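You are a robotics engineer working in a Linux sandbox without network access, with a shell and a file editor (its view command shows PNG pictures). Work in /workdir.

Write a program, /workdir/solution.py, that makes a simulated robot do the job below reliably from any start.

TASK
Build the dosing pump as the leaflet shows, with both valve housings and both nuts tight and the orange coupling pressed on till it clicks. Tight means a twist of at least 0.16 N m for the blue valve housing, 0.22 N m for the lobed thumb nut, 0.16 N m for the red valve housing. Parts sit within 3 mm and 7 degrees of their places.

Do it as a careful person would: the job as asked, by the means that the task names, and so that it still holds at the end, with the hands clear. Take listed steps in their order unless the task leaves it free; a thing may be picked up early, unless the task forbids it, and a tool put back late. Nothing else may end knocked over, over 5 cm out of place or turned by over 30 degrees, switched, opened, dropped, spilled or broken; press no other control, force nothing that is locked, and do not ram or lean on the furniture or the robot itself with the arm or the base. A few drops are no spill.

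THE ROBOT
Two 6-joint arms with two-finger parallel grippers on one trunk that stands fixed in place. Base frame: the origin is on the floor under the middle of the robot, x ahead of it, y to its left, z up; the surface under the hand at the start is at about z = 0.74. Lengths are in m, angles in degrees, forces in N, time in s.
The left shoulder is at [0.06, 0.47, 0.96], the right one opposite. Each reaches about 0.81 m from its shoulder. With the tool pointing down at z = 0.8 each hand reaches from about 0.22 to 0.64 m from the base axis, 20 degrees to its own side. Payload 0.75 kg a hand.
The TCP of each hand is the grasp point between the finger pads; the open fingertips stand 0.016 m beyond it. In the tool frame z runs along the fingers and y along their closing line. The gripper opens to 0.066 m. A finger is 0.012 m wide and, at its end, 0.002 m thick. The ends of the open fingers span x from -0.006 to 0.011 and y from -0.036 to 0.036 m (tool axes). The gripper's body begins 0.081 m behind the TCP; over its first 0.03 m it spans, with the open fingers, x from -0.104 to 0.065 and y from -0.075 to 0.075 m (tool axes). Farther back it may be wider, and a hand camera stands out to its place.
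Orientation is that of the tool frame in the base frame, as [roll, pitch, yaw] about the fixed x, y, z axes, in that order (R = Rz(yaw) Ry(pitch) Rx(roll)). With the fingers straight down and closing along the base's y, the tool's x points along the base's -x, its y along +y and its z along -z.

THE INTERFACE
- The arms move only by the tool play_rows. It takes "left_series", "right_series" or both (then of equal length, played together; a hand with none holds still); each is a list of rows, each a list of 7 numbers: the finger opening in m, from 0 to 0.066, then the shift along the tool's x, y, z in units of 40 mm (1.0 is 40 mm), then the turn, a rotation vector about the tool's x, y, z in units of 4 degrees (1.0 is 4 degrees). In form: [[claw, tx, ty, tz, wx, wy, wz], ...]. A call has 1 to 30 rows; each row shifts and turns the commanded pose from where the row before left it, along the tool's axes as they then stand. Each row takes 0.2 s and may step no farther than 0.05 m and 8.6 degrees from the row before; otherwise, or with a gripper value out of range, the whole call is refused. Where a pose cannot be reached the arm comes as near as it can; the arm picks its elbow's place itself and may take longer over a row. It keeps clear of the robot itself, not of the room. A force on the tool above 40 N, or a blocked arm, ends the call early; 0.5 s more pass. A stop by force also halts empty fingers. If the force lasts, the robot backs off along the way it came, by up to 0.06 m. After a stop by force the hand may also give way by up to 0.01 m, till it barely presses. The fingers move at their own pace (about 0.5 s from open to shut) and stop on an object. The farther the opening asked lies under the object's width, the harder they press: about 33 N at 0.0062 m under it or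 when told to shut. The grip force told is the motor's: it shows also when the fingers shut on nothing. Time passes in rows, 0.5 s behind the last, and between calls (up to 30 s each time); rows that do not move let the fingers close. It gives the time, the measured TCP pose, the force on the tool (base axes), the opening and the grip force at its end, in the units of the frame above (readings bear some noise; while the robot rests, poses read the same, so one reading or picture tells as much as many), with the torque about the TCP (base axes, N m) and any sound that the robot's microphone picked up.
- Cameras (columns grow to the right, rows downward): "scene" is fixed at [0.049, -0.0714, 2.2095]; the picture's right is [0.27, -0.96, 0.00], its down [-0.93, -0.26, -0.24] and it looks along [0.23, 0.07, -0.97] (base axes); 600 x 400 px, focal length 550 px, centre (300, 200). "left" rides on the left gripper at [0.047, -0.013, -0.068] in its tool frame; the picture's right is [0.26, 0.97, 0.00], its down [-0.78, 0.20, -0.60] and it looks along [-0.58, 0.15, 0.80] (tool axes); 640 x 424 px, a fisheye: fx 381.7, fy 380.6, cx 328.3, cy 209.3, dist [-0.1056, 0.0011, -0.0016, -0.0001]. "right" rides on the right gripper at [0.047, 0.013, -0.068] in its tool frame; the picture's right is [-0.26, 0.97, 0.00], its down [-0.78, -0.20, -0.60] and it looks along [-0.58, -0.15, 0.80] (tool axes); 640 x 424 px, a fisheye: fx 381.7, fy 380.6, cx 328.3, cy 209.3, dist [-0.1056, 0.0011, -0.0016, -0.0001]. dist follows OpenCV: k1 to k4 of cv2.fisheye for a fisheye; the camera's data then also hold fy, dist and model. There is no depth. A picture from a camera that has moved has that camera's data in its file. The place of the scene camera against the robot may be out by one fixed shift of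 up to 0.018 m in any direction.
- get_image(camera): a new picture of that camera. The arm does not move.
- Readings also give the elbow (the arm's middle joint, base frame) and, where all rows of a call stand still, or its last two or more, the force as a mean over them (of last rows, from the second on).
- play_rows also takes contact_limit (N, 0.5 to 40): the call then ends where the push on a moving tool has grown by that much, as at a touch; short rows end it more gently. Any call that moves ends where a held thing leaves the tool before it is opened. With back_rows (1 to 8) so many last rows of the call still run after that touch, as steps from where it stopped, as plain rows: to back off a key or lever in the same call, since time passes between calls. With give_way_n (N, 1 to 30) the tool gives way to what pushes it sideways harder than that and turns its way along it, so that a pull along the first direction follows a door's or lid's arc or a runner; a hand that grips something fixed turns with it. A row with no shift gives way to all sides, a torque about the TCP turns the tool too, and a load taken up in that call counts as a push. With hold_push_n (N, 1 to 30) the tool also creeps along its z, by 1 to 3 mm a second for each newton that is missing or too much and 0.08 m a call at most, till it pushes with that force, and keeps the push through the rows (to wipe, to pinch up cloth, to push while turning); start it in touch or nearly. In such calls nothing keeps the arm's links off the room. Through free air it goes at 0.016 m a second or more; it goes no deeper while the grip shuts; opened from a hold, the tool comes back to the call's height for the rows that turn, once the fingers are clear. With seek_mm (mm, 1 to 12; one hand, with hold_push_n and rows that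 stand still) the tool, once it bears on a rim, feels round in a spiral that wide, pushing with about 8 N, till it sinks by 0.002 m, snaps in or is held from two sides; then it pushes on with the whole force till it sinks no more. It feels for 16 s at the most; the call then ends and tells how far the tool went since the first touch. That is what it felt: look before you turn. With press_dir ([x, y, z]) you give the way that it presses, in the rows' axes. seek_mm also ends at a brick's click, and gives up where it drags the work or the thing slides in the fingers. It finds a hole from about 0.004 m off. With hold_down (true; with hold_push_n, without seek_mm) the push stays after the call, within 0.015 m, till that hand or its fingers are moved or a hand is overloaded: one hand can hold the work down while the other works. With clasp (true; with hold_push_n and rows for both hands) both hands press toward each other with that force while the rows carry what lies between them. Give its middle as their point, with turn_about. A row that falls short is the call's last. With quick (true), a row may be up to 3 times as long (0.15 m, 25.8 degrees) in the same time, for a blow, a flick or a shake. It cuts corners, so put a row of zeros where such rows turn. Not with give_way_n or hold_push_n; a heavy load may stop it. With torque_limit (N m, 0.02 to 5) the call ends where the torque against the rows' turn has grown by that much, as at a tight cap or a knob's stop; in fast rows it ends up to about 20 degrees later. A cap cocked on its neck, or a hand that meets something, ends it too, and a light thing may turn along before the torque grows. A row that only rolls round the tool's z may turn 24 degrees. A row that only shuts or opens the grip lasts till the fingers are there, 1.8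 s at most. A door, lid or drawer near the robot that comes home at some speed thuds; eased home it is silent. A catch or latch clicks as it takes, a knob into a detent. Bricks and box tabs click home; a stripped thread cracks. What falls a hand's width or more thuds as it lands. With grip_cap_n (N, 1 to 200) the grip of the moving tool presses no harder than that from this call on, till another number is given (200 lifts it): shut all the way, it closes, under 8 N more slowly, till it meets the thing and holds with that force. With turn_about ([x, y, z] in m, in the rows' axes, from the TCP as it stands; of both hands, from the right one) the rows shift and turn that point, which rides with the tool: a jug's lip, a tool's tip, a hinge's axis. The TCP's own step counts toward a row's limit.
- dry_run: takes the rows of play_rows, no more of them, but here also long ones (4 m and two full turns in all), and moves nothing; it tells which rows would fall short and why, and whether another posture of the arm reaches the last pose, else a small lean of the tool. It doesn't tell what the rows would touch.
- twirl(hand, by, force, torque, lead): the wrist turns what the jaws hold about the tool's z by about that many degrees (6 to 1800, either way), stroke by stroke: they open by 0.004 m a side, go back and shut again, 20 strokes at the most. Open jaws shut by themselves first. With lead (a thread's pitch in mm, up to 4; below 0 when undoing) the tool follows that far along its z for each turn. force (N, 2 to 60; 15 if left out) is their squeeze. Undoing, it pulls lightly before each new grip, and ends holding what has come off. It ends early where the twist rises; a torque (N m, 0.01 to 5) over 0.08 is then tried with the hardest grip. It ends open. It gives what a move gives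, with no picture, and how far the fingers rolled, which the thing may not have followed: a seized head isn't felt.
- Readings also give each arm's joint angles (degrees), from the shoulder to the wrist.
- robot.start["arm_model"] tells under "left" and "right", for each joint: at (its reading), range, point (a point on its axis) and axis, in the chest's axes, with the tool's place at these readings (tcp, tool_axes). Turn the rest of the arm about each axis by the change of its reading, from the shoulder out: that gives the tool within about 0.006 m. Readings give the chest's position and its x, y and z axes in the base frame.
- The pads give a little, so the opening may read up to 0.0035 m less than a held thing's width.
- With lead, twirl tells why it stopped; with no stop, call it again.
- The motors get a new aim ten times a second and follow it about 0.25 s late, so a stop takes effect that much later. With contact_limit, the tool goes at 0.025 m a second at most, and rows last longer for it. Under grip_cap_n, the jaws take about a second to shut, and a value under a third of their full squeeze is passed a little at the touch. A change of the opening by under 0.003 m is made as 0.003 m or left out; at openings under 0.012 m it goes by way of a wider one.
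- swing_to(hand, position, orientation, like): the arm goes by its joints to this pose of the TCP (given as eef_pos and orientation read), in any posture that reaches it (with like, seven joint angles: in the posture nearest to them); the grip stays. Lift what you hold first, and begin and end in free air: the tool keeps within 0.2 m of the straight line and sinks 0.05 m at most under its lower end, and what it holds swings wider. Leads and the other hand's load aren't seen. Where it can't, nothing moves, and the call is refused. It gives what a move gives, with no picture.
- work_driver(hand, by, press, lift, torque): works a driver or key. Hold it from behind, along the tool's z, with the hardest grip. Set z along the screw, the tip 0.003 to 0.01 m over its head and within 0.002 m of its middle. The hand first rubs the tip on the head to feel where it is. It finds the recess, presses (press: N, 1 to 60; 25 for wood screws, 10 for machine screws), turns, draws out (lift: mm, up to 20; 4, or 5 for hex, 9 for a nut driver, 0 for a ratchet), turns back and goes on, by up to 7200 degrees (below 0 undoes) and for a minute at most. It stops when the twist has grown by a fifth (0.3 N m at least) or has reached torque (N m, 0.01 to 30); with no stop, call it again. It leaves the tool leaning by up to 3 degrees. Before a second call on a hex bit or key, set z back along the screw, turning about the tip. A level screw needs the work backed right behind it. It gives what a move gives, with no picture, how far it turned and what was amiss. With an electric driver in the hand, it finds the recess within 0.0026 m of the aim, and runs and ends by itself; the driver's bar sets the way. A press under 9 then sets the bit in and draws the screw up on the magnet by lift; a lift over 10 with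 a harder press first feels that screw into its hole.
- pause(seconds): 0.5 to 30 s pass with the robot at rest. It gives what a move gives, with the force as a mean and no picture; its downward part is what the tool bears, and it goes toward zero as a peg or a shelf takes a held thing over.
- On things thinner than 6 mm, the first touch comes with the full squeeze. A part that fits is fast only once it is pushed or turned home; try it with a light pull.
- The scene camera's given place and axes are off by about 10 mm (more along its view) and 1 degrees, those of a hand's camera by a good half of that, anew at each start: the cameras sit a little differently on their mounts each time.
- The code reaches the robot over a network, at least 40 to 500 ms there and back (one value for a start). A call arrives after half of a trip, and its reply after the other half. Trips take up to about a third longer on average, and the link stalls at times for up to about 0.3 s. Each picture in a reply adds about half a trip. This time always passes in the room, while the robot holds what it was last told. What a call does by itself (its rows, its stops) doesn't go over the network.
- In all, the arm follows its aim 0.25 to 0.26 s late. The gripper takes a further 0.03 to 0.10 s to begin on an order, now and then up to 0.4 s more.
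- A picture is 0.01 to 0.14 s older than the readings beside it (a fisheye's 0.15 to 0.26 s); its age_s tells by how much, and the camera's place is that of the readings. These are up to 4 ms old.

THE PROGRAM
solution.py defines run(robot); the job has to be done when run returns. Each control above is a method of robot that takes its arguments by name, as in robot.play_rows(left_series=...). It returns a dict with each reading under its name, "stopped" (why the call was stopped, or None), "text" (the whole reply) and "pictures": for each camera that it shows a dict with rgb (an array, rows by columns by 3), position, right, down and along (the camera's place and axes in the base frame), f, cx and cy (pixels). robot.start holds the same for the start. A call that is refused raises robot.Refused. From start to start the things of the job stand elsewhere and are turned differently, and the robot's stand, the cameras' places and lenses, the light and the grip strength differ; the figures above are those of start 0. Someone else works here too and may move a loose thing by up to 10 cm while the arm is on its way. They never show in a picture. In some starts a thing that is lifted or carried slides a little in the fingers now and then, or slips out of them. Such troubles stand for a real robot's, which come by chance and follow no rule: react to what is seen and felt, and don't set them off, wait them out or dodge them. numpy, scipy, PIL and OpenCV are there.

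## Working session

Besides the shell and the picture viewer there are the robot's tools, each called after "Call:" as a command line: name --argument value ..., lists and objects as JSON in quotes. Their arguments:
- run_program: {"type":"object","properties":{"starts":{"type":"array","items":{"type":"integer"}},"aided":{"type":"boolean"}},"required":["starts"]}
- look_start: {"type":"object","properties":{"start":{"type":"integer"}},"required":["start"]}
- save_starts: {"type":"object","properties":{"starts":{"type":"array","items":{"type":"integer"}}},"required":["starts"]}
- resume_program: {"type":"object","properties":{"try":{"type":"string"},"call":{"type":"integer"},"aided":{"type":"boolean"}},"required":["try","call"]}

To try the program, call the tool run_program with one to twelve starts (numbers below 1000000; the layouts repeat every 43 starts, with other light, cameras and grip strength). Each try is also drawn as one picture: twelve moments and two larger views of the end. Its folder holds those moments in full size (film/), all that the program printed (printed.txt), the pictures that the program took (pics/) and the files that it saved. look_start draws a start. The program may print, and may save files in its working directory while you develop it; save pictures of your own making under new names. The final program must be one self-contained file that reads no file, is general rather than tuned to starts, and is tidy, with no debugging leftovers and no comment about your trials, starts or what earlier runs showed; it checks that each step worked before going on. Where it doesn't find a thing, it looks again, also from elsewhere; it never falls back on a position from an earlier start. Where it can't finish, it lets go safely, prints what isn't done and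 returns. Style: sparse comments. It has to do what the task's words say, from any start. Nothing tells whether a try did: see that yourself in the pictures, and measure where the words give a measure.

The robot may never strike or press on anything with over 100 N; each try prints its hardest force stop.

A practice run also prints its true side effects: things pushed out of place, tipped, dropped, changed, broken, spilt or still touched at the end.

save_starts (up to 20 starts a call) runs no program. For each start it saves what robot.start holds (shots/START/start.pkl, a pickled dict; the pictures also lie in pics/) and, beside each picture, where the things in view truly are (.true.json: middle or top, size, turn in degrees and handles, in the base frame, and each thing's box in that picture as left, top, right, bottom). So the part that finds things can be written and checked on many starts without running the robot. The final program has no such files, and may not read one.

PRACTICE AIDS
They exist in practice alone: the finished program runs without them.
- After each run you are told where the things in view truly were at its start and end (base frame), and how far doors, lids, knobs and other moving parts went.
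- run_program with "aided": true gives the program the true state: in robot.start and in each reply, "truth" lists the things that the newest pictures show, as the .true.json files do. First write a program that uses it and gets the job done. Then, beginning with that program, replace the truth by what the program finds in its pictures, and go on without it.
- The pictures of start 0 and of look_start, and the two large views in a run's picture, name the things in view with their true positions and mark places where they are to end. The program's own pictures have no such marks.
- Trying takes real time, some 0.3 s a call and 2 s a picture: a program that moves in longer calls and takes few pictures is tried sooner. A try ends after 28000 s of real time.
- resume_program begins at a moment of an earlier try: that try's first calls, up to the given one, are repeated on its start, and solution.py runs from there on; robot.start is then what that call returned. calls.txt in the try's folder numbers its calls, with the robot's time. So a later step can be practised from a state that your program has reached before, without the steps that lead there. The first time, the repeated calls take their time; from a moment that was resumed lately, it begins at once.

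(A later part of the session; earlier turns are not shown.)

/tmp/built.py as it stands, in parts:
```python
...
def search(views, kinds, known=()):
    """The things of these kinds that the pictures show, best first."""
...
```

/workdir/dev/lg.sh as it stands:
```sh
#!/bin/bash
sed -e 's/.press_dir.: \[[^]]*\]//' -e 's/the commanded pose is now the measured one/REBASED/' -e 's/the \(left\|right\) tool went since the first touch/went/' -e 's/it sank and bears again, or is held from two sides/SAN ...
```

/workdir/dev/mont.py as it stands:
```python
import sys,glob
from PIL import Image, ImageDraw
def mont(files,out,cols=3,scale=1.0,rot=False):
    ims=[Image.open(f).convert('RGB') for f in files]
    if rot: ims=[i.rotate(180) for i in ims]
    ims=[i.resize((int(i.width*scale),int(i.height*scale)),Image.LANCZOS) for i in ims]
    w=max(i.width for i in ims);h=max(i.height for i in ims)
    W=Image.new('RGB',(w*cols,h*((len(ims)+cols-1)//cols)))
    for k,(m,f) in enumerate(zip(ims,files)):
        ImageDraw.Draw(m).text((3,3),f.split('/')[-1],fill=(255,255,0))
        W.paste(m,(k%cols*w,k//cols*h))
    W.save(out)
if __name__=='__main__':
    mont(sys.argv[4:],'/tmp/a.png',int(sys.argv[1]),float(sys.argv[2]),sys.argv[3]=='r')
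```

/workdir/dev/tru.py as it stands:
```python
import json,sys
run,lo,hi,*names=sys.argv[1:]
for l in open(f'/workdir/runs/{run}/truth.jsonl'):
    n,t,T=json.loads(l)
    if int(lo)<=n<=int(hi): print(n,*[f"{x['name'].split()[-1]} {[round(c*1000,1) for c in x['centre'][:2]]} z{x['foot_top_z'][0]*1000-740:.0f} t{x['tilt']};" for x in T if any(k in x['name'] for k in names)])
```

```bash
cd /workdir; dev/lg.sh 046_start87 210 | awk '$1>=840 && $1<=925' | grep -v "base support" | head -70; python3 dev/tru.py 046_start87 850 925 spacer yoke
```

```text
 842   approach True 8 off [-0.9  0.  53.8] tilt [-0.1  0.1  0. ] F [-1.3 -1.2  0.4] t 1206.7
 847   approach True 6 off [ 0.1 -0.4 33. ] tilt [-0.  -0.2  0.1] F [-0.3 -1.8 -0.3] t 1211.0
 848   press off [ 1.6  2.6 30.3] tilt [ 0.6 -0.5 -0.4] F [-2.5 -2.5  4.5] t 1214.5
 849     >> {'hold_push_n': 4, , 'seek_mm': 3} went: [-0.0001, -0.0057, -0.0312] | stop3: SANK; REBASED
 849   seek off [ 1.5 -3.2 -1. ] tilt [ 0.7 -0.3  1. ] F [-0.5 -1.8  0. ] t 1225.9
 850   hold 41.3 n 455 support 0.83 fav 0.44 [-0.8  0.7 -0.5] [0.1 0.3 0.2] est lean 0.4 foot [519.6   4.2 859.5]
 855   gauge yoke support 1.00 [-0.  -0.3  0.1] z 118.1 own 0.93
 855   TRUTH cage [11. 97.] z50 t0; seat [11. 97.] z33 t0; ball [   4. -106.] z45 t25; cage [   4. -107.] z50 t0; seal [ 7. -5.] z28 t0; barrel [ 8. -5.] z36 t0; piston [ 8. -5.] z42 t0; gland [ 8. -4.] z102 t0
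 855 CHECKPOINT yoke t 1230.8 clock 18:19:42 cpu 145
 855 MOVE spacer right cost 6.2 at [ 639. -373.  746.] to [518. -44. 870.]
 858   look spacer support 0.71 patch 0.91 [0.1 0.6] tilt 21 [10. 45. 76. -3. 36.  7.]
 862   approach 5 [ 0.5 -0.2  0.6  0.  -0.  -0.1]
 864   shut 18.7 19.9 support 0.67 [1. 2.] [ 4.5  0.5 16.2]
 867   hold 18.7 n 110 support 0.97 fav 0.33 [-0.1  0.7  0.1] [ 0.  -0.1 -0. ] est lean 0.7 foot [ 637.6 -370.8  762. ]
 867   short 0
 870   hold 18.7 n 110 support 0.75 fav 0.33 [-0.   0.7  0.1] [-0.  0. -0.] est lean 2.1 foot [516.2 -41.8 918.1]
 873   approach True 4 off [-0.1  0.3 23. ] tilt [ 0.7 -0.3 -0.1] F [-0.3 -0.6  2.1] t 1257.8
 874   press off [ 0.9  0.3 16. ] tilt [ 1.  -0.6 -0.2] F [ 0.4 -0.2  8.3] t 1260.7
 875   press off [ 0.6 -0.3 11.4] tilt [ 0.8 -0.4 -0.2] F [0.  0.1 3.3] t 1263.2
 876   press off [ 0.2 -0.6  7. ] tilt [ 0.7 -0.2 -0.2] F [-2.9 -1.9  4.4] t 1265.2
 877   press off [ 0.1 -0.7  6.2] tilt [ 0.7 -0.2 -0.2] F [-1.7 -1.9  3.6] t 1267.1
 878     >> {'hold_push_n': 4, , 'seek_mm': 3} went: [0.0001, 0.0, -0.0079] | stop3: SANK; REBASED
 878   seek off [-0.1 -0.9 -1.5] tilt [ 0.7 -0.1 -0.3] F [-2.5 -1.4  0. ] t 1270.0
 879   hold 18.7 n 110 support 0.80 fav 0.50 [ 1.1  0.7 -1. ] [ 0.   8.2 -0. ] est lean 7.8 foot [517.8 -43.8 868.5]
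 884   gauge spacer support 0.74 [-0.8 -0.1 -0.4] z 127.6 own 0.61
 884 MOVE spacer right cost 12.1 at [ 732. -233.  746.] to [521.  54. 869.]
 888   look spacer support 0.66 patch 0.92 [0.9 0.7] tilt 44 [ 23.  63.  47. -26.  29.  36.]
 893   approach 6 [ 0.4  0.7  0.8  0.1 -0.6  0.4]
 895   shut 18.8 19.0 support 0.73 [0.1 0.7] [ 7.6  0.5 15. ]
 898   hold 18.8 n 133 support 0.96 fav 0.33 [-0.1  0.7  0.1] [-0.  -0.1  0. ] est lean 0.4 foot [ 729.7 -231.8  766.6]
 898   short 0
 901   hold 18.8 n 133 support 0.85 fav 0.33 [-0.1  0.7  0.1] [-0.  -0.4  0. ] est lean 1.6 foot [522.   57.  903.1]
 909   approach True 9 off [-0.  -0.7 21.7] tilt [ 0.6 -0.6  0.3] F [-1.4 -2.1  1.4] t 1307.7
 910   press off [ 1.7  1.5 18.9] tilt [ 0.9 -1.4  0.8] F [-3.4 -2.4  4.5] t 1310.5
 911     >> {'hold_push_n': 4, , 'seek_mm': 3} went: [-0.0003, -0.0012, -0.0046] | stop3: SANK; REBASED
 911   seek off [ 1.4  0.1 14. ] tilt [ 0.2 -0.4 -0.3] F [-3.4 -2.7  4. ] t 1318.0
 912   press off [ 1.1  0.2 14. ] tilt [ 0.2 -0.5 -0.4] F [-2.8  0.1  5.7] t 1320.2
 913     >> {'hold_push_n': 4, , 'seek_mm': 3} went: [0.002, 0.0009, -0.0039] | stop3: SANK; REBASED
 913   seek off [ 3.9  1.4 10.4] tilt [ 2.2 -3.5 -0.5] F [ 1.4  1.8 -0.1] t 1331.9
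 914   press off [ 6.7  2.7 10.3] tilt [ 3.  -4.5 -0.5] F [-0.8 -1.3  7.6] t 1334.0
 919   gauge spacer support 0.34 [0.  0.1 4.6] z 132.6 own 0.25
 923   gauge spacer support 0.44 [ 0.  -0.   4.1] z 132.1 own 0.15
 923   TRUTH cage [10. 97.] z50 t0; spacer [  5. -52.] z128 t0; seat [10. 97.] z33 t0; ball [   3. -106.] z45 t25; cage [   3. -107.] z50 t0; spacer [18. 48.] z125 t88; seal [ 6. -5.] z28 t0; barrel [ 7. -5.] z
 923 CHECKPOINT spacer t 1343.8 clock 18:24:00 cpu 158
 923 MOVE nut right cost 6.0 at [ 589. -169.  752.] to [519. -44. 887.]
850 spacer [645.0, -379.0] z0 t0; spacer [738.0, -239.0] z0 t0; yoke [527.0, -1.0] z118 t0;
855 spacer [645.0, -379.0] z0 t0; spacer [738.0, -239.0] z0 t0; yoke [527.0, -1.0] z118 t0;
858 spacer [645.0, -379.0] z0 t0; spacer [738.0, -239.0] z0 t0; yoke [527.0, -1.0] z118 t0;
864 spacer [645.0, -377.0] z0 t0; spacer [738.0, -239.0] z0 t0; yoke [527.0, -1.0] z118 t0;
867 spacer [642.0, -377.0] z22 t0; spacer [738.0, -239.0] z0 t0; yoke [527.0, -1.0] z118 t0;
870 spacer [523.0, -48.0] z177 t2; spacer [738.0, -239.0] z0 t0; yoke [527.0, -1.0] z118 t0;
879 spacer [525.0, -49.0] z127 t7; spacer [738.0, -239.0] z0 t0; yoke [527.0, -1.0] z116 t2;
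884 spacer [525.0, -48.0] z128 t0; spacer [738.0, -239.0] z0 t0; yoke [527.0, 0.0] z118 t0;
888 spacer [525.0, -48.0] z128 t0; spacer [738.0, -239.0] z0 t0; yoke [527.0, 0.0] z118 t0;
895 spacer [525.0, -48.0] z128 t0; spacer [738.0, -239.0] z0 t1; yoke [527.0, 0.0] z118 t0;
898 spacer [525.0, -48.0] z128 t0; spacer [735.0, -239.0] z25 t1; yoke [527.0, 0.0] z118 t0;
901 spacer [525.0, -48.0] z128 t0; spacer [529.0, 52.0] z161 t2; yoke [527.0, 0.0] z118 t0;
919 spacer [525.0, -48.0] z128 t0; spacer [538.0, 52.0] z125 t88; yoke [527.0, 0.0] z118 t0;
923 spacer [525.0, -48.0] z128 t0; spacer [538.0, 52.0] z125 t88; yoke [527.0, 0.0] z118 t0;
```

```bash
cd /workdir; cat > dev/t_g.py <<'E'
import glob,re,sys,collections,numpy as np
np.set_printoptions(precision=2,suppress=True,linewidth=200)
G=collections.defaultdict(list); H=collections.defaultdict(list); S=[]
for d in sorted(sum([glob.glob(f'/workdir/runs/{p}_start*') for p in sys.argv[1:]],[])):
    kind=None
    for l in open(d+'/log.txt'):
        m=re.search(r'(MOVE|RELAY) (\w+)',l)
        if m: kind=m[2]; fresh=True
        m=re.search(r'gauge (\w+) support (\S+) \[(.*)\] z \S+ own (\S+)',l)
        if m: G[m[1]].append((float(m[2]),float(m[3].split()[2]),float(m[4]),d[-11:].replace('_start','/')+':'+l.split()[0]))
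        m=re.search(r'hold \S+ n (\d+) support (\S+)',l)
        if m: H[kind].append((float(m[2]),int(m[1]),d[-11:].replace('_start','/')+':'+l.split()[0]))
        m=re.search(r' stroke (\d+)',l)
        if m and kind=='nut' and fresh: S.append(int(m[1])); fresh=False
for k,v in G.items():
    a=np.array([x[:3] for x in v]); print(k,len(v),'support',np.sort(a[:,0])[:5],'rise',np.sort(a[:,1])[-5:],'own',np.sort(a[:,2])[:6])
for k,v in H.items(): print('hold',k,len(v),[(x[0],x[2]) for x in sorted(v)[:4]])
print(sorted(S))
E
python3 dev/t_g.py 041 046
```

```text
seat 51 support [0.28 0.34 0.36 0.43 0.45] rise [1.3 1.4 1.7 1.7 2.3] own [0.89 0.9  0.9  0.9  0.92 0.92]
ball 24 support [0.63 0.68 0.69 0.7  0.7 ] rise [1.4 1.4 1.5 1.5 2.1] own [0.75 0.78 0.8  0.81 0.83 0.83]
cage 45 support [0.2  0.51 0.53 0.65 0.67] rise [2.2 2.3 2.3 3.4 3.5] own [0.54 0.68 0.79 0.81 0.86 0.86]
blue 43 support [0.67 0.68 0.71 0.71 0.71] rise [0.9 1.  1.1 1.1 1.5] own [0.96 0.96 0.96 0.96 0.96 0.97]
red 39 support [0.57 0.62 0.66 0.68 0.68] rise [1.3 1.3 1.4 1.4 1.7] own [0.   0.   0.   0.69 0.7  0.71]
seal 18 support [0.24 0.28 0.3  0.31 0.32] rise [4.6 4.7 4.7 5.2 6. ] own [0.2  0.21 0.22 0.23 0.25 0.29]
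barrel 20 support [0.08 0.08 0.11 0.63 0.66] rise [0.8 0.8 0.9 2.1 2.3] own [0.68 0.78 0.78 0.92 0.95 0.98]
piston 19 support [0.57 0.6  0.67 0.68 0.68] rise [0.6 0.7 0.8 1.3 1.4] own [0.   0.   0.45 0.45 0.46 0.52]
gland 17 support [0.47 0.49 0.5  0.51 0.53] rise [0.8 0.8 0.9 1.1 1.3] own [0.88 0.9  0.9  0.9  0.9  0.91]
yoke 17 support [0.87 0.91 0.93 0.93 0.94] rise [0.2 0.3 0.4 0.6 1. ] own [0.91 0.91 0.93 0.93 0.93 0.94]
spacer 35 support [0.34 0.44 0.56 0.61 0.63] rise [1.7 1.7 2.  4.1 4.6] own [0.15 0.25 0.31 0.35 0.37 0.43]
nut 114 support [0.12 0.12 0.14 0.14 0.14] rise [5.1 5.6 5.8 6.3 6.6] own [0. 0. 0. 0. 0. 0.]
sleeve 11 support [0.71 0.72 0.74 0.77 0.78] rise [0.6 0.9 1.  1.3 2.2] own [0.64 0.67 0.69 0.72 0.74 0.75]
coupling 33 support [0.34 0.42 0.48 0.48 0.49] rise [3.4 3.6 3.7 3.8 4. ] own [0.18 0.2  0.26 0.28 0.29 0.32]
hold seat 154 [(0.44, '046/97:169'), (0.46, '041/60:152'), (0.49, '46/105:123'), (0.49, '046/93:179')]
hold ball 108 [(0.17, '046/91:195'), (0.23, '046/99:147'), (0.3, '041/47:146'), (0.3, '046/99:117')]
hold cage 145 [(0.34, '046/90:224'), (0.37, '046/99:254'), (0.37, '046/93:314'), (0.41, '041/53:275')]
hold blue 66 [(0.72, '046/96:309'), (0.76, '046/90:293'), (0.77, '046/91:352'), (0.78, '041/60:373')]
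hold red 119 [(0.46, '041/62:460'), (0.47, '046/87:454'), (0.49, '041/47:387'), (0.53, '041/62:453')]
hold seal 36 [(0.43, '041/60:716'), (0.55, '041/60:713'), (0.56, '041/59:582'), (0.57, '041/47:525')]
hold barrel 62 [(0.28, '046/96:676'), (0.35, '041/61:625'), (0.38, '041/53:701'), (0.39, '041/53:688')]
hold piston 60 [(0.55, '041/60:810'), (0.59, '46/100:713'), (0.6, '041/50:703'), (0.63, '46/105:690')]
hold gland 53 [(0.46, '046/94:766'), (0.5, '041/54:774'), (0.58, '046/87:804'), (0.6, '041/62:747')]
hold yoke 70 [(0.77, '041/54:794'), (0.81, '046/87:822'), (0.83, '046/87:850'), (0.84, '041/61:710')]
hold spacer 115 [(0.43, '046/93:934'), (0.45, '041/61:761'), (0.55, '041/62:803'), (0.58, '041/60:962')]
hold nut 117 [(0.23, '041/59:879'), (0.23, '046/87:1023'), (0.24, '046/87:1030'), (0.25, '041/59:876')]
hold sleeve 37 [(0.47, '041/60:1491'), (0.63, '046/94:1568'), (0.68, '041/50:1391'), (0.69, '046/88:1205')]
hold coupling 37 [(0.33, '046/88:1236'), (0.35, '041/61:1281'), (0.45, '46/105:1370'), (0.47, '046/96:1412')]
[55, 60, 75, 75, 90, 95, 95, 100, 105, 109, 110, 115, 120, 120, 121, 130, 130, 140, 155, 159, 160, 160, 165, 165, 165, 169, 170, 175, 195, 195, 195, 195, 195, 195, 195, 195]
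```

```bash
cd /workdir; dev/lg.sh 046_start97 200 | awk '$1>=100' | grep -v "base support" | tail -42; python3 dev/tru.py 046_start97 150 260 seat
```

```text
 105   found seat 1 [290.  56. 750.] score 0.77 False
 117   ways 0/17 0.59 0.82; 180/81 0.88 0.51; 90/54 0.40 0.84; 90/-115 0.37 0.82; 90/-140 0.32 0.82;
 117 MOVE seat right cost 4.0 at [290.  56. 750.] to [428. -55. 773.]
 120   look seat support 0.63 patch 0.90 [-0.2  0.1] tilt 22 [ 65.  42.  79.   6.  36. -11.]
 124   approach 5 [ 0.1  1.  -0.1 -0.1  0.1 -0.1]
 126   shut 23.0 22.8 support 0.54 [-1.   0.4] [ 4.9  0.4 14.6]
 129   hold 23.0 n 191 support 0.90 fav 0.33 [-0.1 -0.   0.1] [ 0.  -0.4  0. ] est lean 0.1 foot [288.2  55.6 767.2]
 129   short 0
 132   hold 23.0 n 191 support 0.85 fav 0.33 [-0.  -0.   0.1] [ 0.  -0.2 -0. ] est lean 1.8 foot [427.9 -47.5 801.7]
 138   approach True 7 off [ 0.1 -0.1  9.6] tilt [ 0.2 -0.  -0. ] F [0.9 1.3 1. ] t 250.9
 139   press off [ 0.  -0.3 -0.2] tilt [0.1 0.1 0.2] F [-0.6 -2.1  4.7] t 253.0
 140   hold 23.0 n 191 support 0.85 fav 0.33 [-0.   0.  -0.1] [ 0. -0. -0.] est lean 0.2 foot [427.6 -53.7 773.3]
 145   gauge seat support 0.53 [-0.2 -0.1  0.9] z 33.9 own 0.95
 145 MOVE seat left cost 4.9 at [280. 134. 750.] to [429. 150. 774.]
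 150   look seat support 0.62 patch 0.90 [0.6 0. ] tilt 15 [-62.  22. 115.  23.  38. -77.]
 153   approach 4 [ 0.7 -0.5 -0.6 -0.2  0.  -0. ]
 155   shut 23.2 22.0 support 0.67 [-0.3 -0.2] [ 4.4 -0.  13.8]
 158   hold 23.2 n 175 support 0.90 fav 0.33 [0. 0. 0.] [-0. -0.  0.] est lean 0.3 foot [280.3 134.8 766.6]
 158   short 0
 161   hold 23.2 n 175 support 0.71 fav 0.33 [ 0. -0.  0.] [-0.  0.  0.] est lean 1.4 foot [431.1 142.7 803.6]
 166   approach True 6 off [ 0.2 -0.9  9.7] tilt [-0.2 -0.1 -0. ] F [-0.1  0.6  0.6] t 289.9
 167   press off [ 2.3 -3.2  8. ] tilt [-0.6 -0.7  0.1] F [ 0.7 -0.1  9.7] t 292.0
 168     >> {'hold_push_n': 4, , 'seek_mm': 3} went: [-0.0048, 0.0047, -0.007] | stop3: SANK; REBASED
 168   seek off [-2.9  2.   1.3] tilt [ 0.1 -0.4  0.3] F [-1.8  1.3  4.4] t 307.1
 169   hold 23.0 n 175 support 0.44 fav 0.33 [0.1 0.3 0.2] [ 0.  -0.3 -0. ] est lean 0.5 foot [426.6 151.4 774.2]
 174   gauge seat support 0.45 [0.1 0.8 2.3] z 35.2 own 0.96
 174   TRUTH seat [  1. -99.] z33 t0; seat [  0. 106.] z31 t16;
150 seat [430.0, -52.0] z33 t0; seat [282.0, 136.0] z0 t0;
155 seat [430.0, -52.0] z33 t0; seat [282.0, 136.0] z0 t0;
158 seat [430.0, -52.0] z33 t0; seat [282.0, 137.0] z25 t0;
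161 seat [430.0, -52.0] z33 t0; seat [432.0, 146.0] z63 t1;
169 seat [430.0, -52.0] z33 t0; seat [429.0, 153.0] z31 t19;
174 seat [430.0, -52.0] z33 t0; seat [429.0, 153.0] z31 t16;
```

```bash
cd /workdir; for d in runs/03[4-9]_* runs/04[0-6]_*; do grep -H TRUTH $d/log.txt | python3 -c "
import sys,re
seen=set()
for l in sys.stdin:
    for m in re.finditer(r'(seat|cage|seal|barrel|piston|gland|yoke|spacer|sleeve|blue|red|nut|coupling) \[([^\]]*)\] z(\S+) t(\d+)',l):
        if int(m[4])>3 and float(m[3])>15 and (m[1],m[4]) not in seen: seen.add((m[1],m[4])); print(l.split('/')[1],l.split(':')[1].split()[0],m[0])
"; done; python3 dev/mont.py 3 1 r runs/046_start97/o_0140_in.jpg runs/046_start97/o_0169_in.jpg runs/046_start97/o_0174_done.jpg runs/046_start97/o_0145_done.jpg runs/046_start97/o_0155_shut.jpg
```

```text
034_start12 632 seal [-1.  2.] z28 t14
034_start4 723 seal [-2.  3.] z24 t24
038_start0 587 seal [1. 2.] z30 t13
039_start13 612 seal [3. 4.] z28 t14
039_start14 656 seal [-1.  1.] z29 t8
039_start15 604 seal [-9. -3.] z24 t23
039_start18 97 seat [  2. 100.] z32 t16
039_start8 306 seat [ -7. 102.] z31 t16
039_start8 306 cage [-12. 101.] z47 t16
039_start8 731 seal [-8. -1.] z27 t16
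039_start9 705 seal [ 5. -2.] z25 t23
040_start13 619 seal [3. 5.] z28 t12
041_start47 538 seal [-1.  1.] z27 t16
041_start50 652 seal [-5.  5.] z25 t22
041_start51 273 seat [  -6. -100.] z31 t19
041_start51 273 cage [-12. -96.] z47 t19
041_start51 660 seal [-5. -1.] z26 t19
041_start53 651 seal [-12.   1.] z26 t26
041_start54 683 seal [1. 2.] z28 t14
041_start58 626 seal [-8. -2.] z25 t22
041_start59 594 seal [-1. -2.] z25 t21
041_start61 598 seal [ 1. -4.] z25 t22
046_start100 656 seal [-1.  2.] z27 t19
046_start105 623 seal [-5.  4.] z29 t15
046_start87 690 seal [ 9. -5.] z29 t18
046_start87 923 spacer [18. 48.] z125 t88
046_start88 599 seal [-3. -2.] z28 t14
046_start94 664 seal [-4. -1.] z29 t10
046_start96 647 seal [-4. -3.] z26 t25
046_start97 174 seat [  0. 106.] z31 t16
046_start99 631 seal [3. 4.] z29 t12
```

View /tmp/a.png

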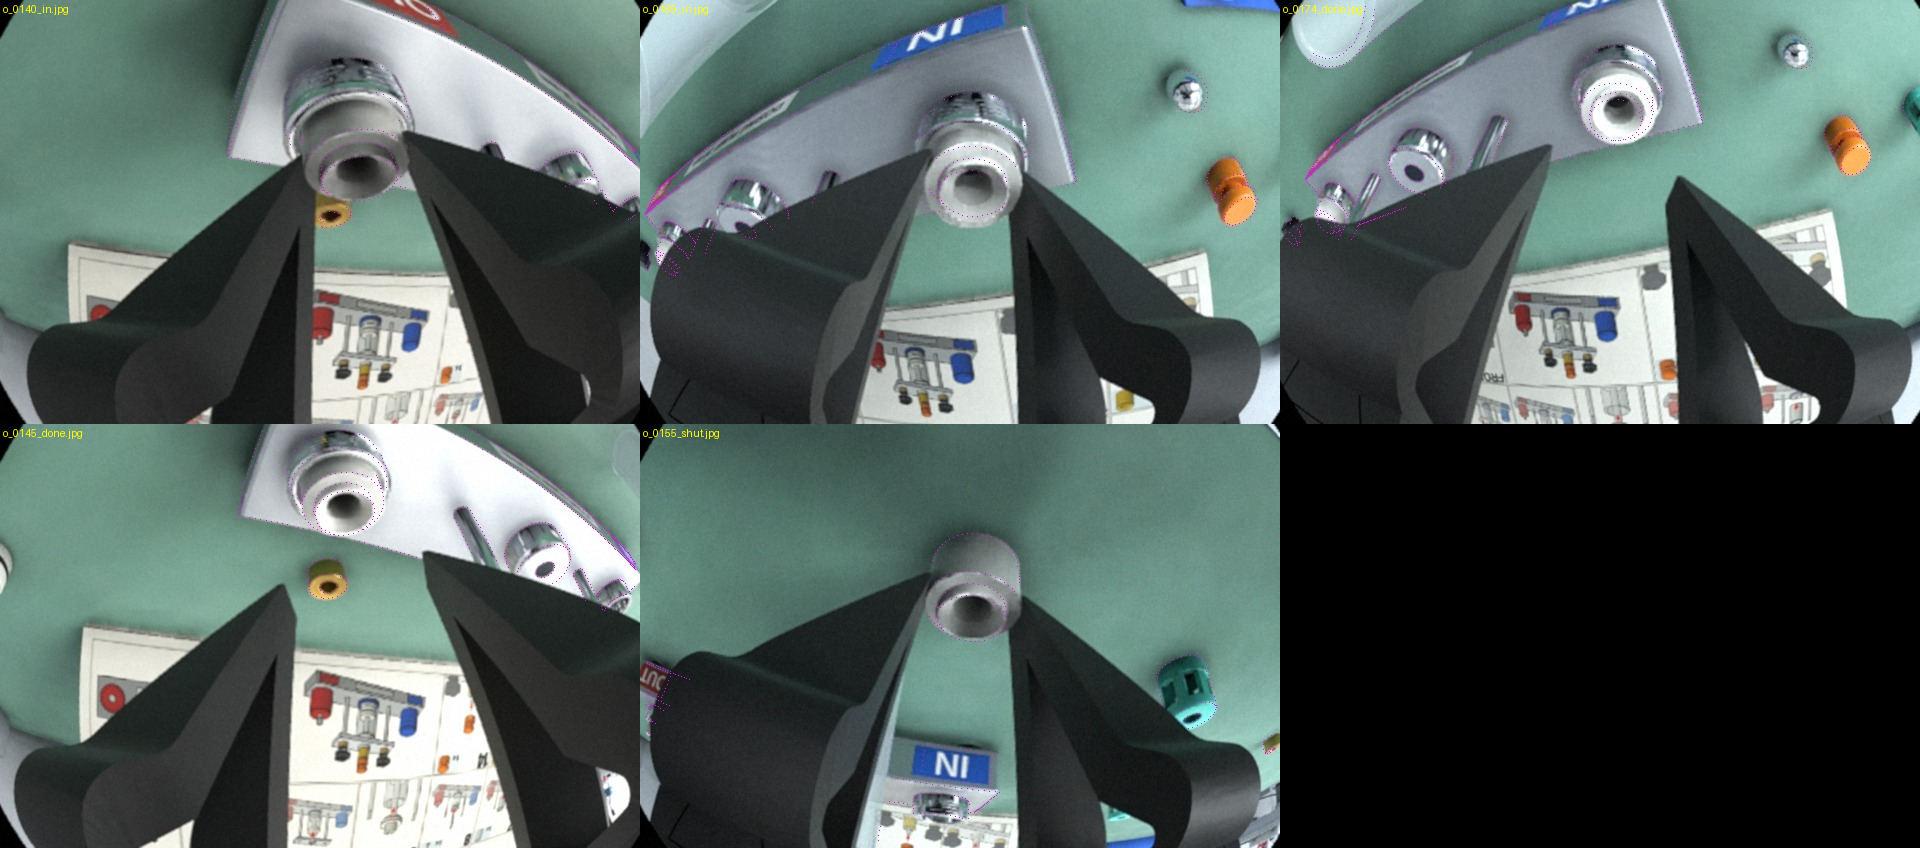

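```bash
cd /workdir; for r in 039_start8 041_start51 039_start18; do echo == $r; grep TRUTH runs/$r/log.txt | python3 -c "
import sys,re
for l in sys.stdin: print(l.split()[0],*re.findall(r'(?:seat|cage|blue|red) \[[^\]]*\] z\S+ t\d+',l))" | head -7; grep -E "TROUBLE|tight " runs/$r/log.txt | head -8;  dev/lg.sh $r 150 | awk '/MOVE seat/{p=1} /MOVE ball/{exit} p' | grep -E "MOVE|press|seek|gauge|hold" | tail -22; done
```

```text
== 039_start8
44
130 seat [  -5. -103.] z33 t0 seat [ -5. 101.] z33 t0
210 seat [  -5. -103.] z33 t0 seat [ -5. 101.] z33 t0
306 seat [  -5. -102.] z33 t0 cage [  -5. -103.] z50 t0 seat [ -7. 102.] z31 t16 cage [-12. 101.] z47 t16
471 seat [  -5. -102.] z33 t0 cage [  -5. -103.] z50 t0 seat [ -5. 102.] z33 t0 cage [ -5. 102.] z50 t0 blue [ -5. 102.] z29 t0
689 seat [  -6. -102.] z33 t0 cage [  -6. -102.] z50 t0 seat [ -4. 103.] z33 t0 cage [ -4. 103.] z50 t0 blue [ -4. 103.] z29 t0
731 seat [  -8. -103.] z33 t0 cage [  -8. -103.] z50 t0 seat [ -6. 102.] z33 t0 cage [ -6. 102.] z50 t0 blue [ -6. 102.] z29 t0
 215 TROUBLE the cage is no longer there
 468   tight True after 1279
 637 TROUBLE the fingers did not get round the red housing
 686   tight True after 1125
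 943 TROUBLE no free way for the hand
 943 TROUBLE no free way for the hand
 943 TROUBLE no free way for the hand
 943 TROUBLE no free way for the hand
  65   press off [ 1.  -0.5 -1.1] tilt [-0.3 -0.3 -0.1] F [-4.   3.8 15.5] t 116.9
  66   hold 22.8 n 178 support 0.83 -> 0.83 [-0.   0.2 -0.1] [ 0.   0.1 -0. ] est lean 0.3 foot [487.5 101.6 772.6]
  70   gauge seat support 0.66 [0.1 0.1 0.3] z 33.2 own 0.97
  70 MOVE seat right cost 7.7 at [352. 187. 750.] to [ 486. -103.  773.]
  89   hold 22.8 n 134 support 0.93 -> 0.93 [ 0. -0. -0.] [ 0.   0.1 -0. ] est lean 0.5 foot [357.1 190.2 764.4]
  92   hold 22.8 n 134 support 0.74 -> 0.74 [ 0.1 -0.1  0. ] [-0.   0.2  0. ] est lean 1.3 foot [484.5 -97.2 793.9]
  99   press off [1.1 1.  5.8] tilt [-0.   0.2  0. ] F [-2.3 -1.7  7.2] t 162.4
 100   press off [1.1 1.1 5.8] tilt [-0.   0.2  0. ] F [-1.5 -0.5  6.4] t 164.0
 101     >> {'hold_push_n': 4, , 'seek_mm': 3} went: [-0.0055, 0.0055, -0.0016]
 101   seek off [-4.6  6.5  4.1] tilt [-0.2  0.5  0.3] F [-14.9 -10.1   9.8] t 173.6
 104   hold 22.8 n 134 support 0.66 -> 0.66 [-0.1 -0.1 -0.2] [-0.   0.5  0. ] est lean 0.6 foot [480.8 -94.2 792.3]
 112   press off [0.4 0.6 5.6] tilt [0.1 0.1 0.3] F [-7.6 -5.2  6.1] t 184.2
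 113   press off [0.6 0.8 5.7] tilt [0.1 0.1 0.2] F [-8.6 -5.4  4.3] t 185.8
 114     >> {'hold_push_n': 4, , 'seek_mm': 3} went: [-0.0054, 0.0064, -0.0013]
 114   seek off [-4.6  7.2  4.5] tilt [0.4 0.1 0.6] F [-13.7  -8.3   9.6] t 195.9
 117   hold 22.8 n 134 support 0.62 -> 0.62 [ 0.1  0.  -0.1] [-0.   0.4  0. ] est lean 0.6 foot [481.6 -94.1 789.9]
 122   press off [1.1 1.7 6. ] tilt [ 0.3  0.1 -0.5] F [-10.3  -5.4   5.6] t 204.3
 123   press off [1.  1.7 6. ] tilt [ 0.3  0.1 -0.5] F [ 0.3 -0.5  6.6] t 206.1
 124     >> {'hold_push_n': 4, , 'seek_mm': 3} went: [-0.0054, 0.004, -0.008] | stop3: SANK; REBASED
 124   seek off [-5.1  6.  -2. ] tilt [1.1 1.3 0.1] F [-1.1  0.7  1.1] t 218.6
 125   hold 22.8 n 134 support 0.65 -> 0.65 [ 0.  -0.  -0.1] [ 0.   0.5 -0. ] est lean 1.0 foot [480.4 -94.7 772.3]
 130   gauge seat support 0.59 [-0.1  0.1 -0.2] z 32.8 own 0.96
== 041_start51
44
104 seat [  -4. -102.] z33 t0 seat [ -4. 102.] z33 t0
182 seat [  -6. -102.] z33 t0 seat [ -6. 102.] z33 t0
273 seat [  -6. -100.] z31 t19 cage [-12. -96.] z47 t19 seat [ -5. 103.] z33 t0
434 seat [  -5. -101.] z33 t0 cage [  -5. -100.] z50 t0 seat [ -5. 103.] z33 t0 blue [ -5. 103.] z29 t0
630 seat [  -7. -101.] z33 t0 cage [  -7. -101.] z50 t0 seat [ -3. 103.] z33 t0 blue [ -3. 103.] z29 t0 red [  -7. -101.] z29 t0
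660 seat [  -7. -102.] z33 t0 cage [  -7. -102.] z50 t0 seat [ -3. 102.] z33 t0 blue [ -3. 102.] z29 t0 red [  -7. -102.] z29 t0
 431   tight True after 1082
 627   tight True after 1096
 916 TROUBLE the fingers did not get round the nut
1044   tight False after 1750
1222   tight True after 2356
1302 TROUBLE a turn is out of reach
1319   tight True after 2362
1377 TROUBLE a turn is out of reach
  44 MOVE seat left cost 3.8 at [641. 378. 750.] to [486. 101. 773.]
  56   hold 22.9 n 188 support 0.92 fav 0.24 [0. 0. 0.] [-0.  -0.1  0. ] est lean 0.5 foot [638.7 380.3 763.2]
  59   hold 22.9 n 188 support 0.78 fav 0.24 [ 0. -0. -0.] [-0. -0.  0.] est lean 1.6 foot [491.8 103.  794.5]
  66   press off [ 0.4 -0.3 -0.9] tilt [-0.2 -0.3 -0.1] F [-4.4  5.3 14. ] t 118.2
  67   hold 22.9 n 188 support 0.73 fav 0.24 [-0.1  0.  -0. ] [ 0.  -0.2 -0. ] est lean 0.5 foot [487.1 100.6 773. ]
  71   gauge seat support 0.65 [0.1 0.2 0.2] z 33.1 own 0.95
  71 MOVE seat right cost 7.7 at [353. 186. 750.] to [ 485. -103.  774.]
  89   hold 22.9 n 134 support 0.93 fav 0.24 [ 0.  -0.1 -0. ] [0.  0.1 0. ] est lean 0.3 foot [355.2 191.2 766.9]
  92   hold 22.9 n 134 support 0.78 fav 0.24 [ 0.1 -0.1  0. ] [-0.   0.1  0. ] est lean 1.0 foot [ 483.6 -100.3  799.4]
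  97   press off [0.1 0.9 5.4] tilt [0.1 0.4 0.1] F [-5.6 -4.1  7.7] t 162.8
  98     >> {'hold_push_n': 4, , 'seek_mm': 3} went: [-0.0022, 0.0038, -0.0082] | stop3: SANK; REBASED
  98   seek off [-2.1  6.1 -2.6] tilt [ 2.1  1.3 -2.2] F [-1.1 -0.3  3.6] t 176.5
  99   hold 22.9 n 134 support 0.63 fav 0.24 [-0.1 -0.2 -0.3] [0.  0.9 0. ] est lean 1.5 foot [480.2 -96.9 772.8]
 104   gauge seat support 0.63 [-0.   0.2 -0.3] z 32.6 own 0.90
== 039_start18
44
97 seat [   3. -105.] z33 t0 seat [  2. 100.] z32 t16
158 seat [   3. -103.] z33 t0 seat [  3. 101.] z33 t0
222 seat [   2. -105.] z33 t0 cage [   2. -105.] z50 t0 seat [ 2. 99.] z33 t0 cage [ 2. 99.] z50 t0
346 seat [   3. -104.] z33 t0 cage [   3. -104.] z50 t0 seat [  3. 100.] z33 t0 cage [ 4. 99.] z50 t0 blue [  3. 100.] z29 t0
512 seat [   1. -103.] z33 t0 cage [   1. -103.] z50 t0 seat [  4. 100.] z33 t0 cage [  5. 100.] z50 t0 blue [  4. 100.] z29 t0 red [   1. -104.] z29 t0
 343   tight True after 1121
 509   tight True after 1100
 549 TROUBLE the seal is not in its place
 821 TROUBLE no seal is to be seen
  44 MOVE seat left cost 4.6 at [530.  87. 750.] to [427. 154. 773.]
  56   hold 23.1 n 221 support 0.93 -> 0.93 [ 0. -0.  0.] [ 0. -0. -0.] est lean 0.1 foot [528.4  88.2 766.5]
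  59   hold 23.1 n 221 support 0.75 -> 0.75 [ 0.  0. -0.] [ 0.   0.1 -0. ] est lean 1.2 foot [428.9 152.1 803.8]
  64   press off [ 1.1 -0.2  8.2] tilt [-0.6 -0.3 -0. ] F [-6.7  4.8  8.1] t 117.8
  65     >> {'hold_push_n': 4, , 'seek_mm': 3} went: [-0.0038, 0.0062, -0.0053] | stop3: SANK; REBASED
  65   seek off [-2.7  5.7  2.7] tilt [-1.2 -0.4  0.1] F [ 0.1 -0.2  0.3] t 132.6
  66   hold 23.1 n 221 support 0.33 -> 0.33 [ 0.1  0.1 -0. ] [0. 0. 0.] est lean 1.4 foot [424.  157.5 775.9]
  71   gauge seat support 0.42 [0.4 0.6 0.6] z 33.6 own 0.95
  71 MOVE seat left cost 8.4 at [423. 421. 750.] to [427. -52. 773.]
  85   hold 23.0 n 169 support 0.95 -> 0.95 [ 0. -0. -0.] [ 0.  0. -0.] est lean 0.4 foot [419.4 422.3 765.3]
  88   hold 23.0 n 169 support 0.60 -> 0.60 [0.1 0.  0. ] [ 0.   0.2 -0. ] est lean 1.3 foot [426.6 -48.7 790.8]
  91   press off [ 0.9 -0.  -0.8] tilt [0.1 0.2 0.3] F [-1.3  3.4  5. ] t 163.7
  92   hold 23.0 n 169 support 0.72 -> 0.72 [-0.  0.  0.] [ 0. -0. -0.] est lean 0.2 foot [428.2 -49.7 772.8]
  97   gauge seat support 0.66 [-0.  -0.1  0.3] z 33.3 own 0.91
```

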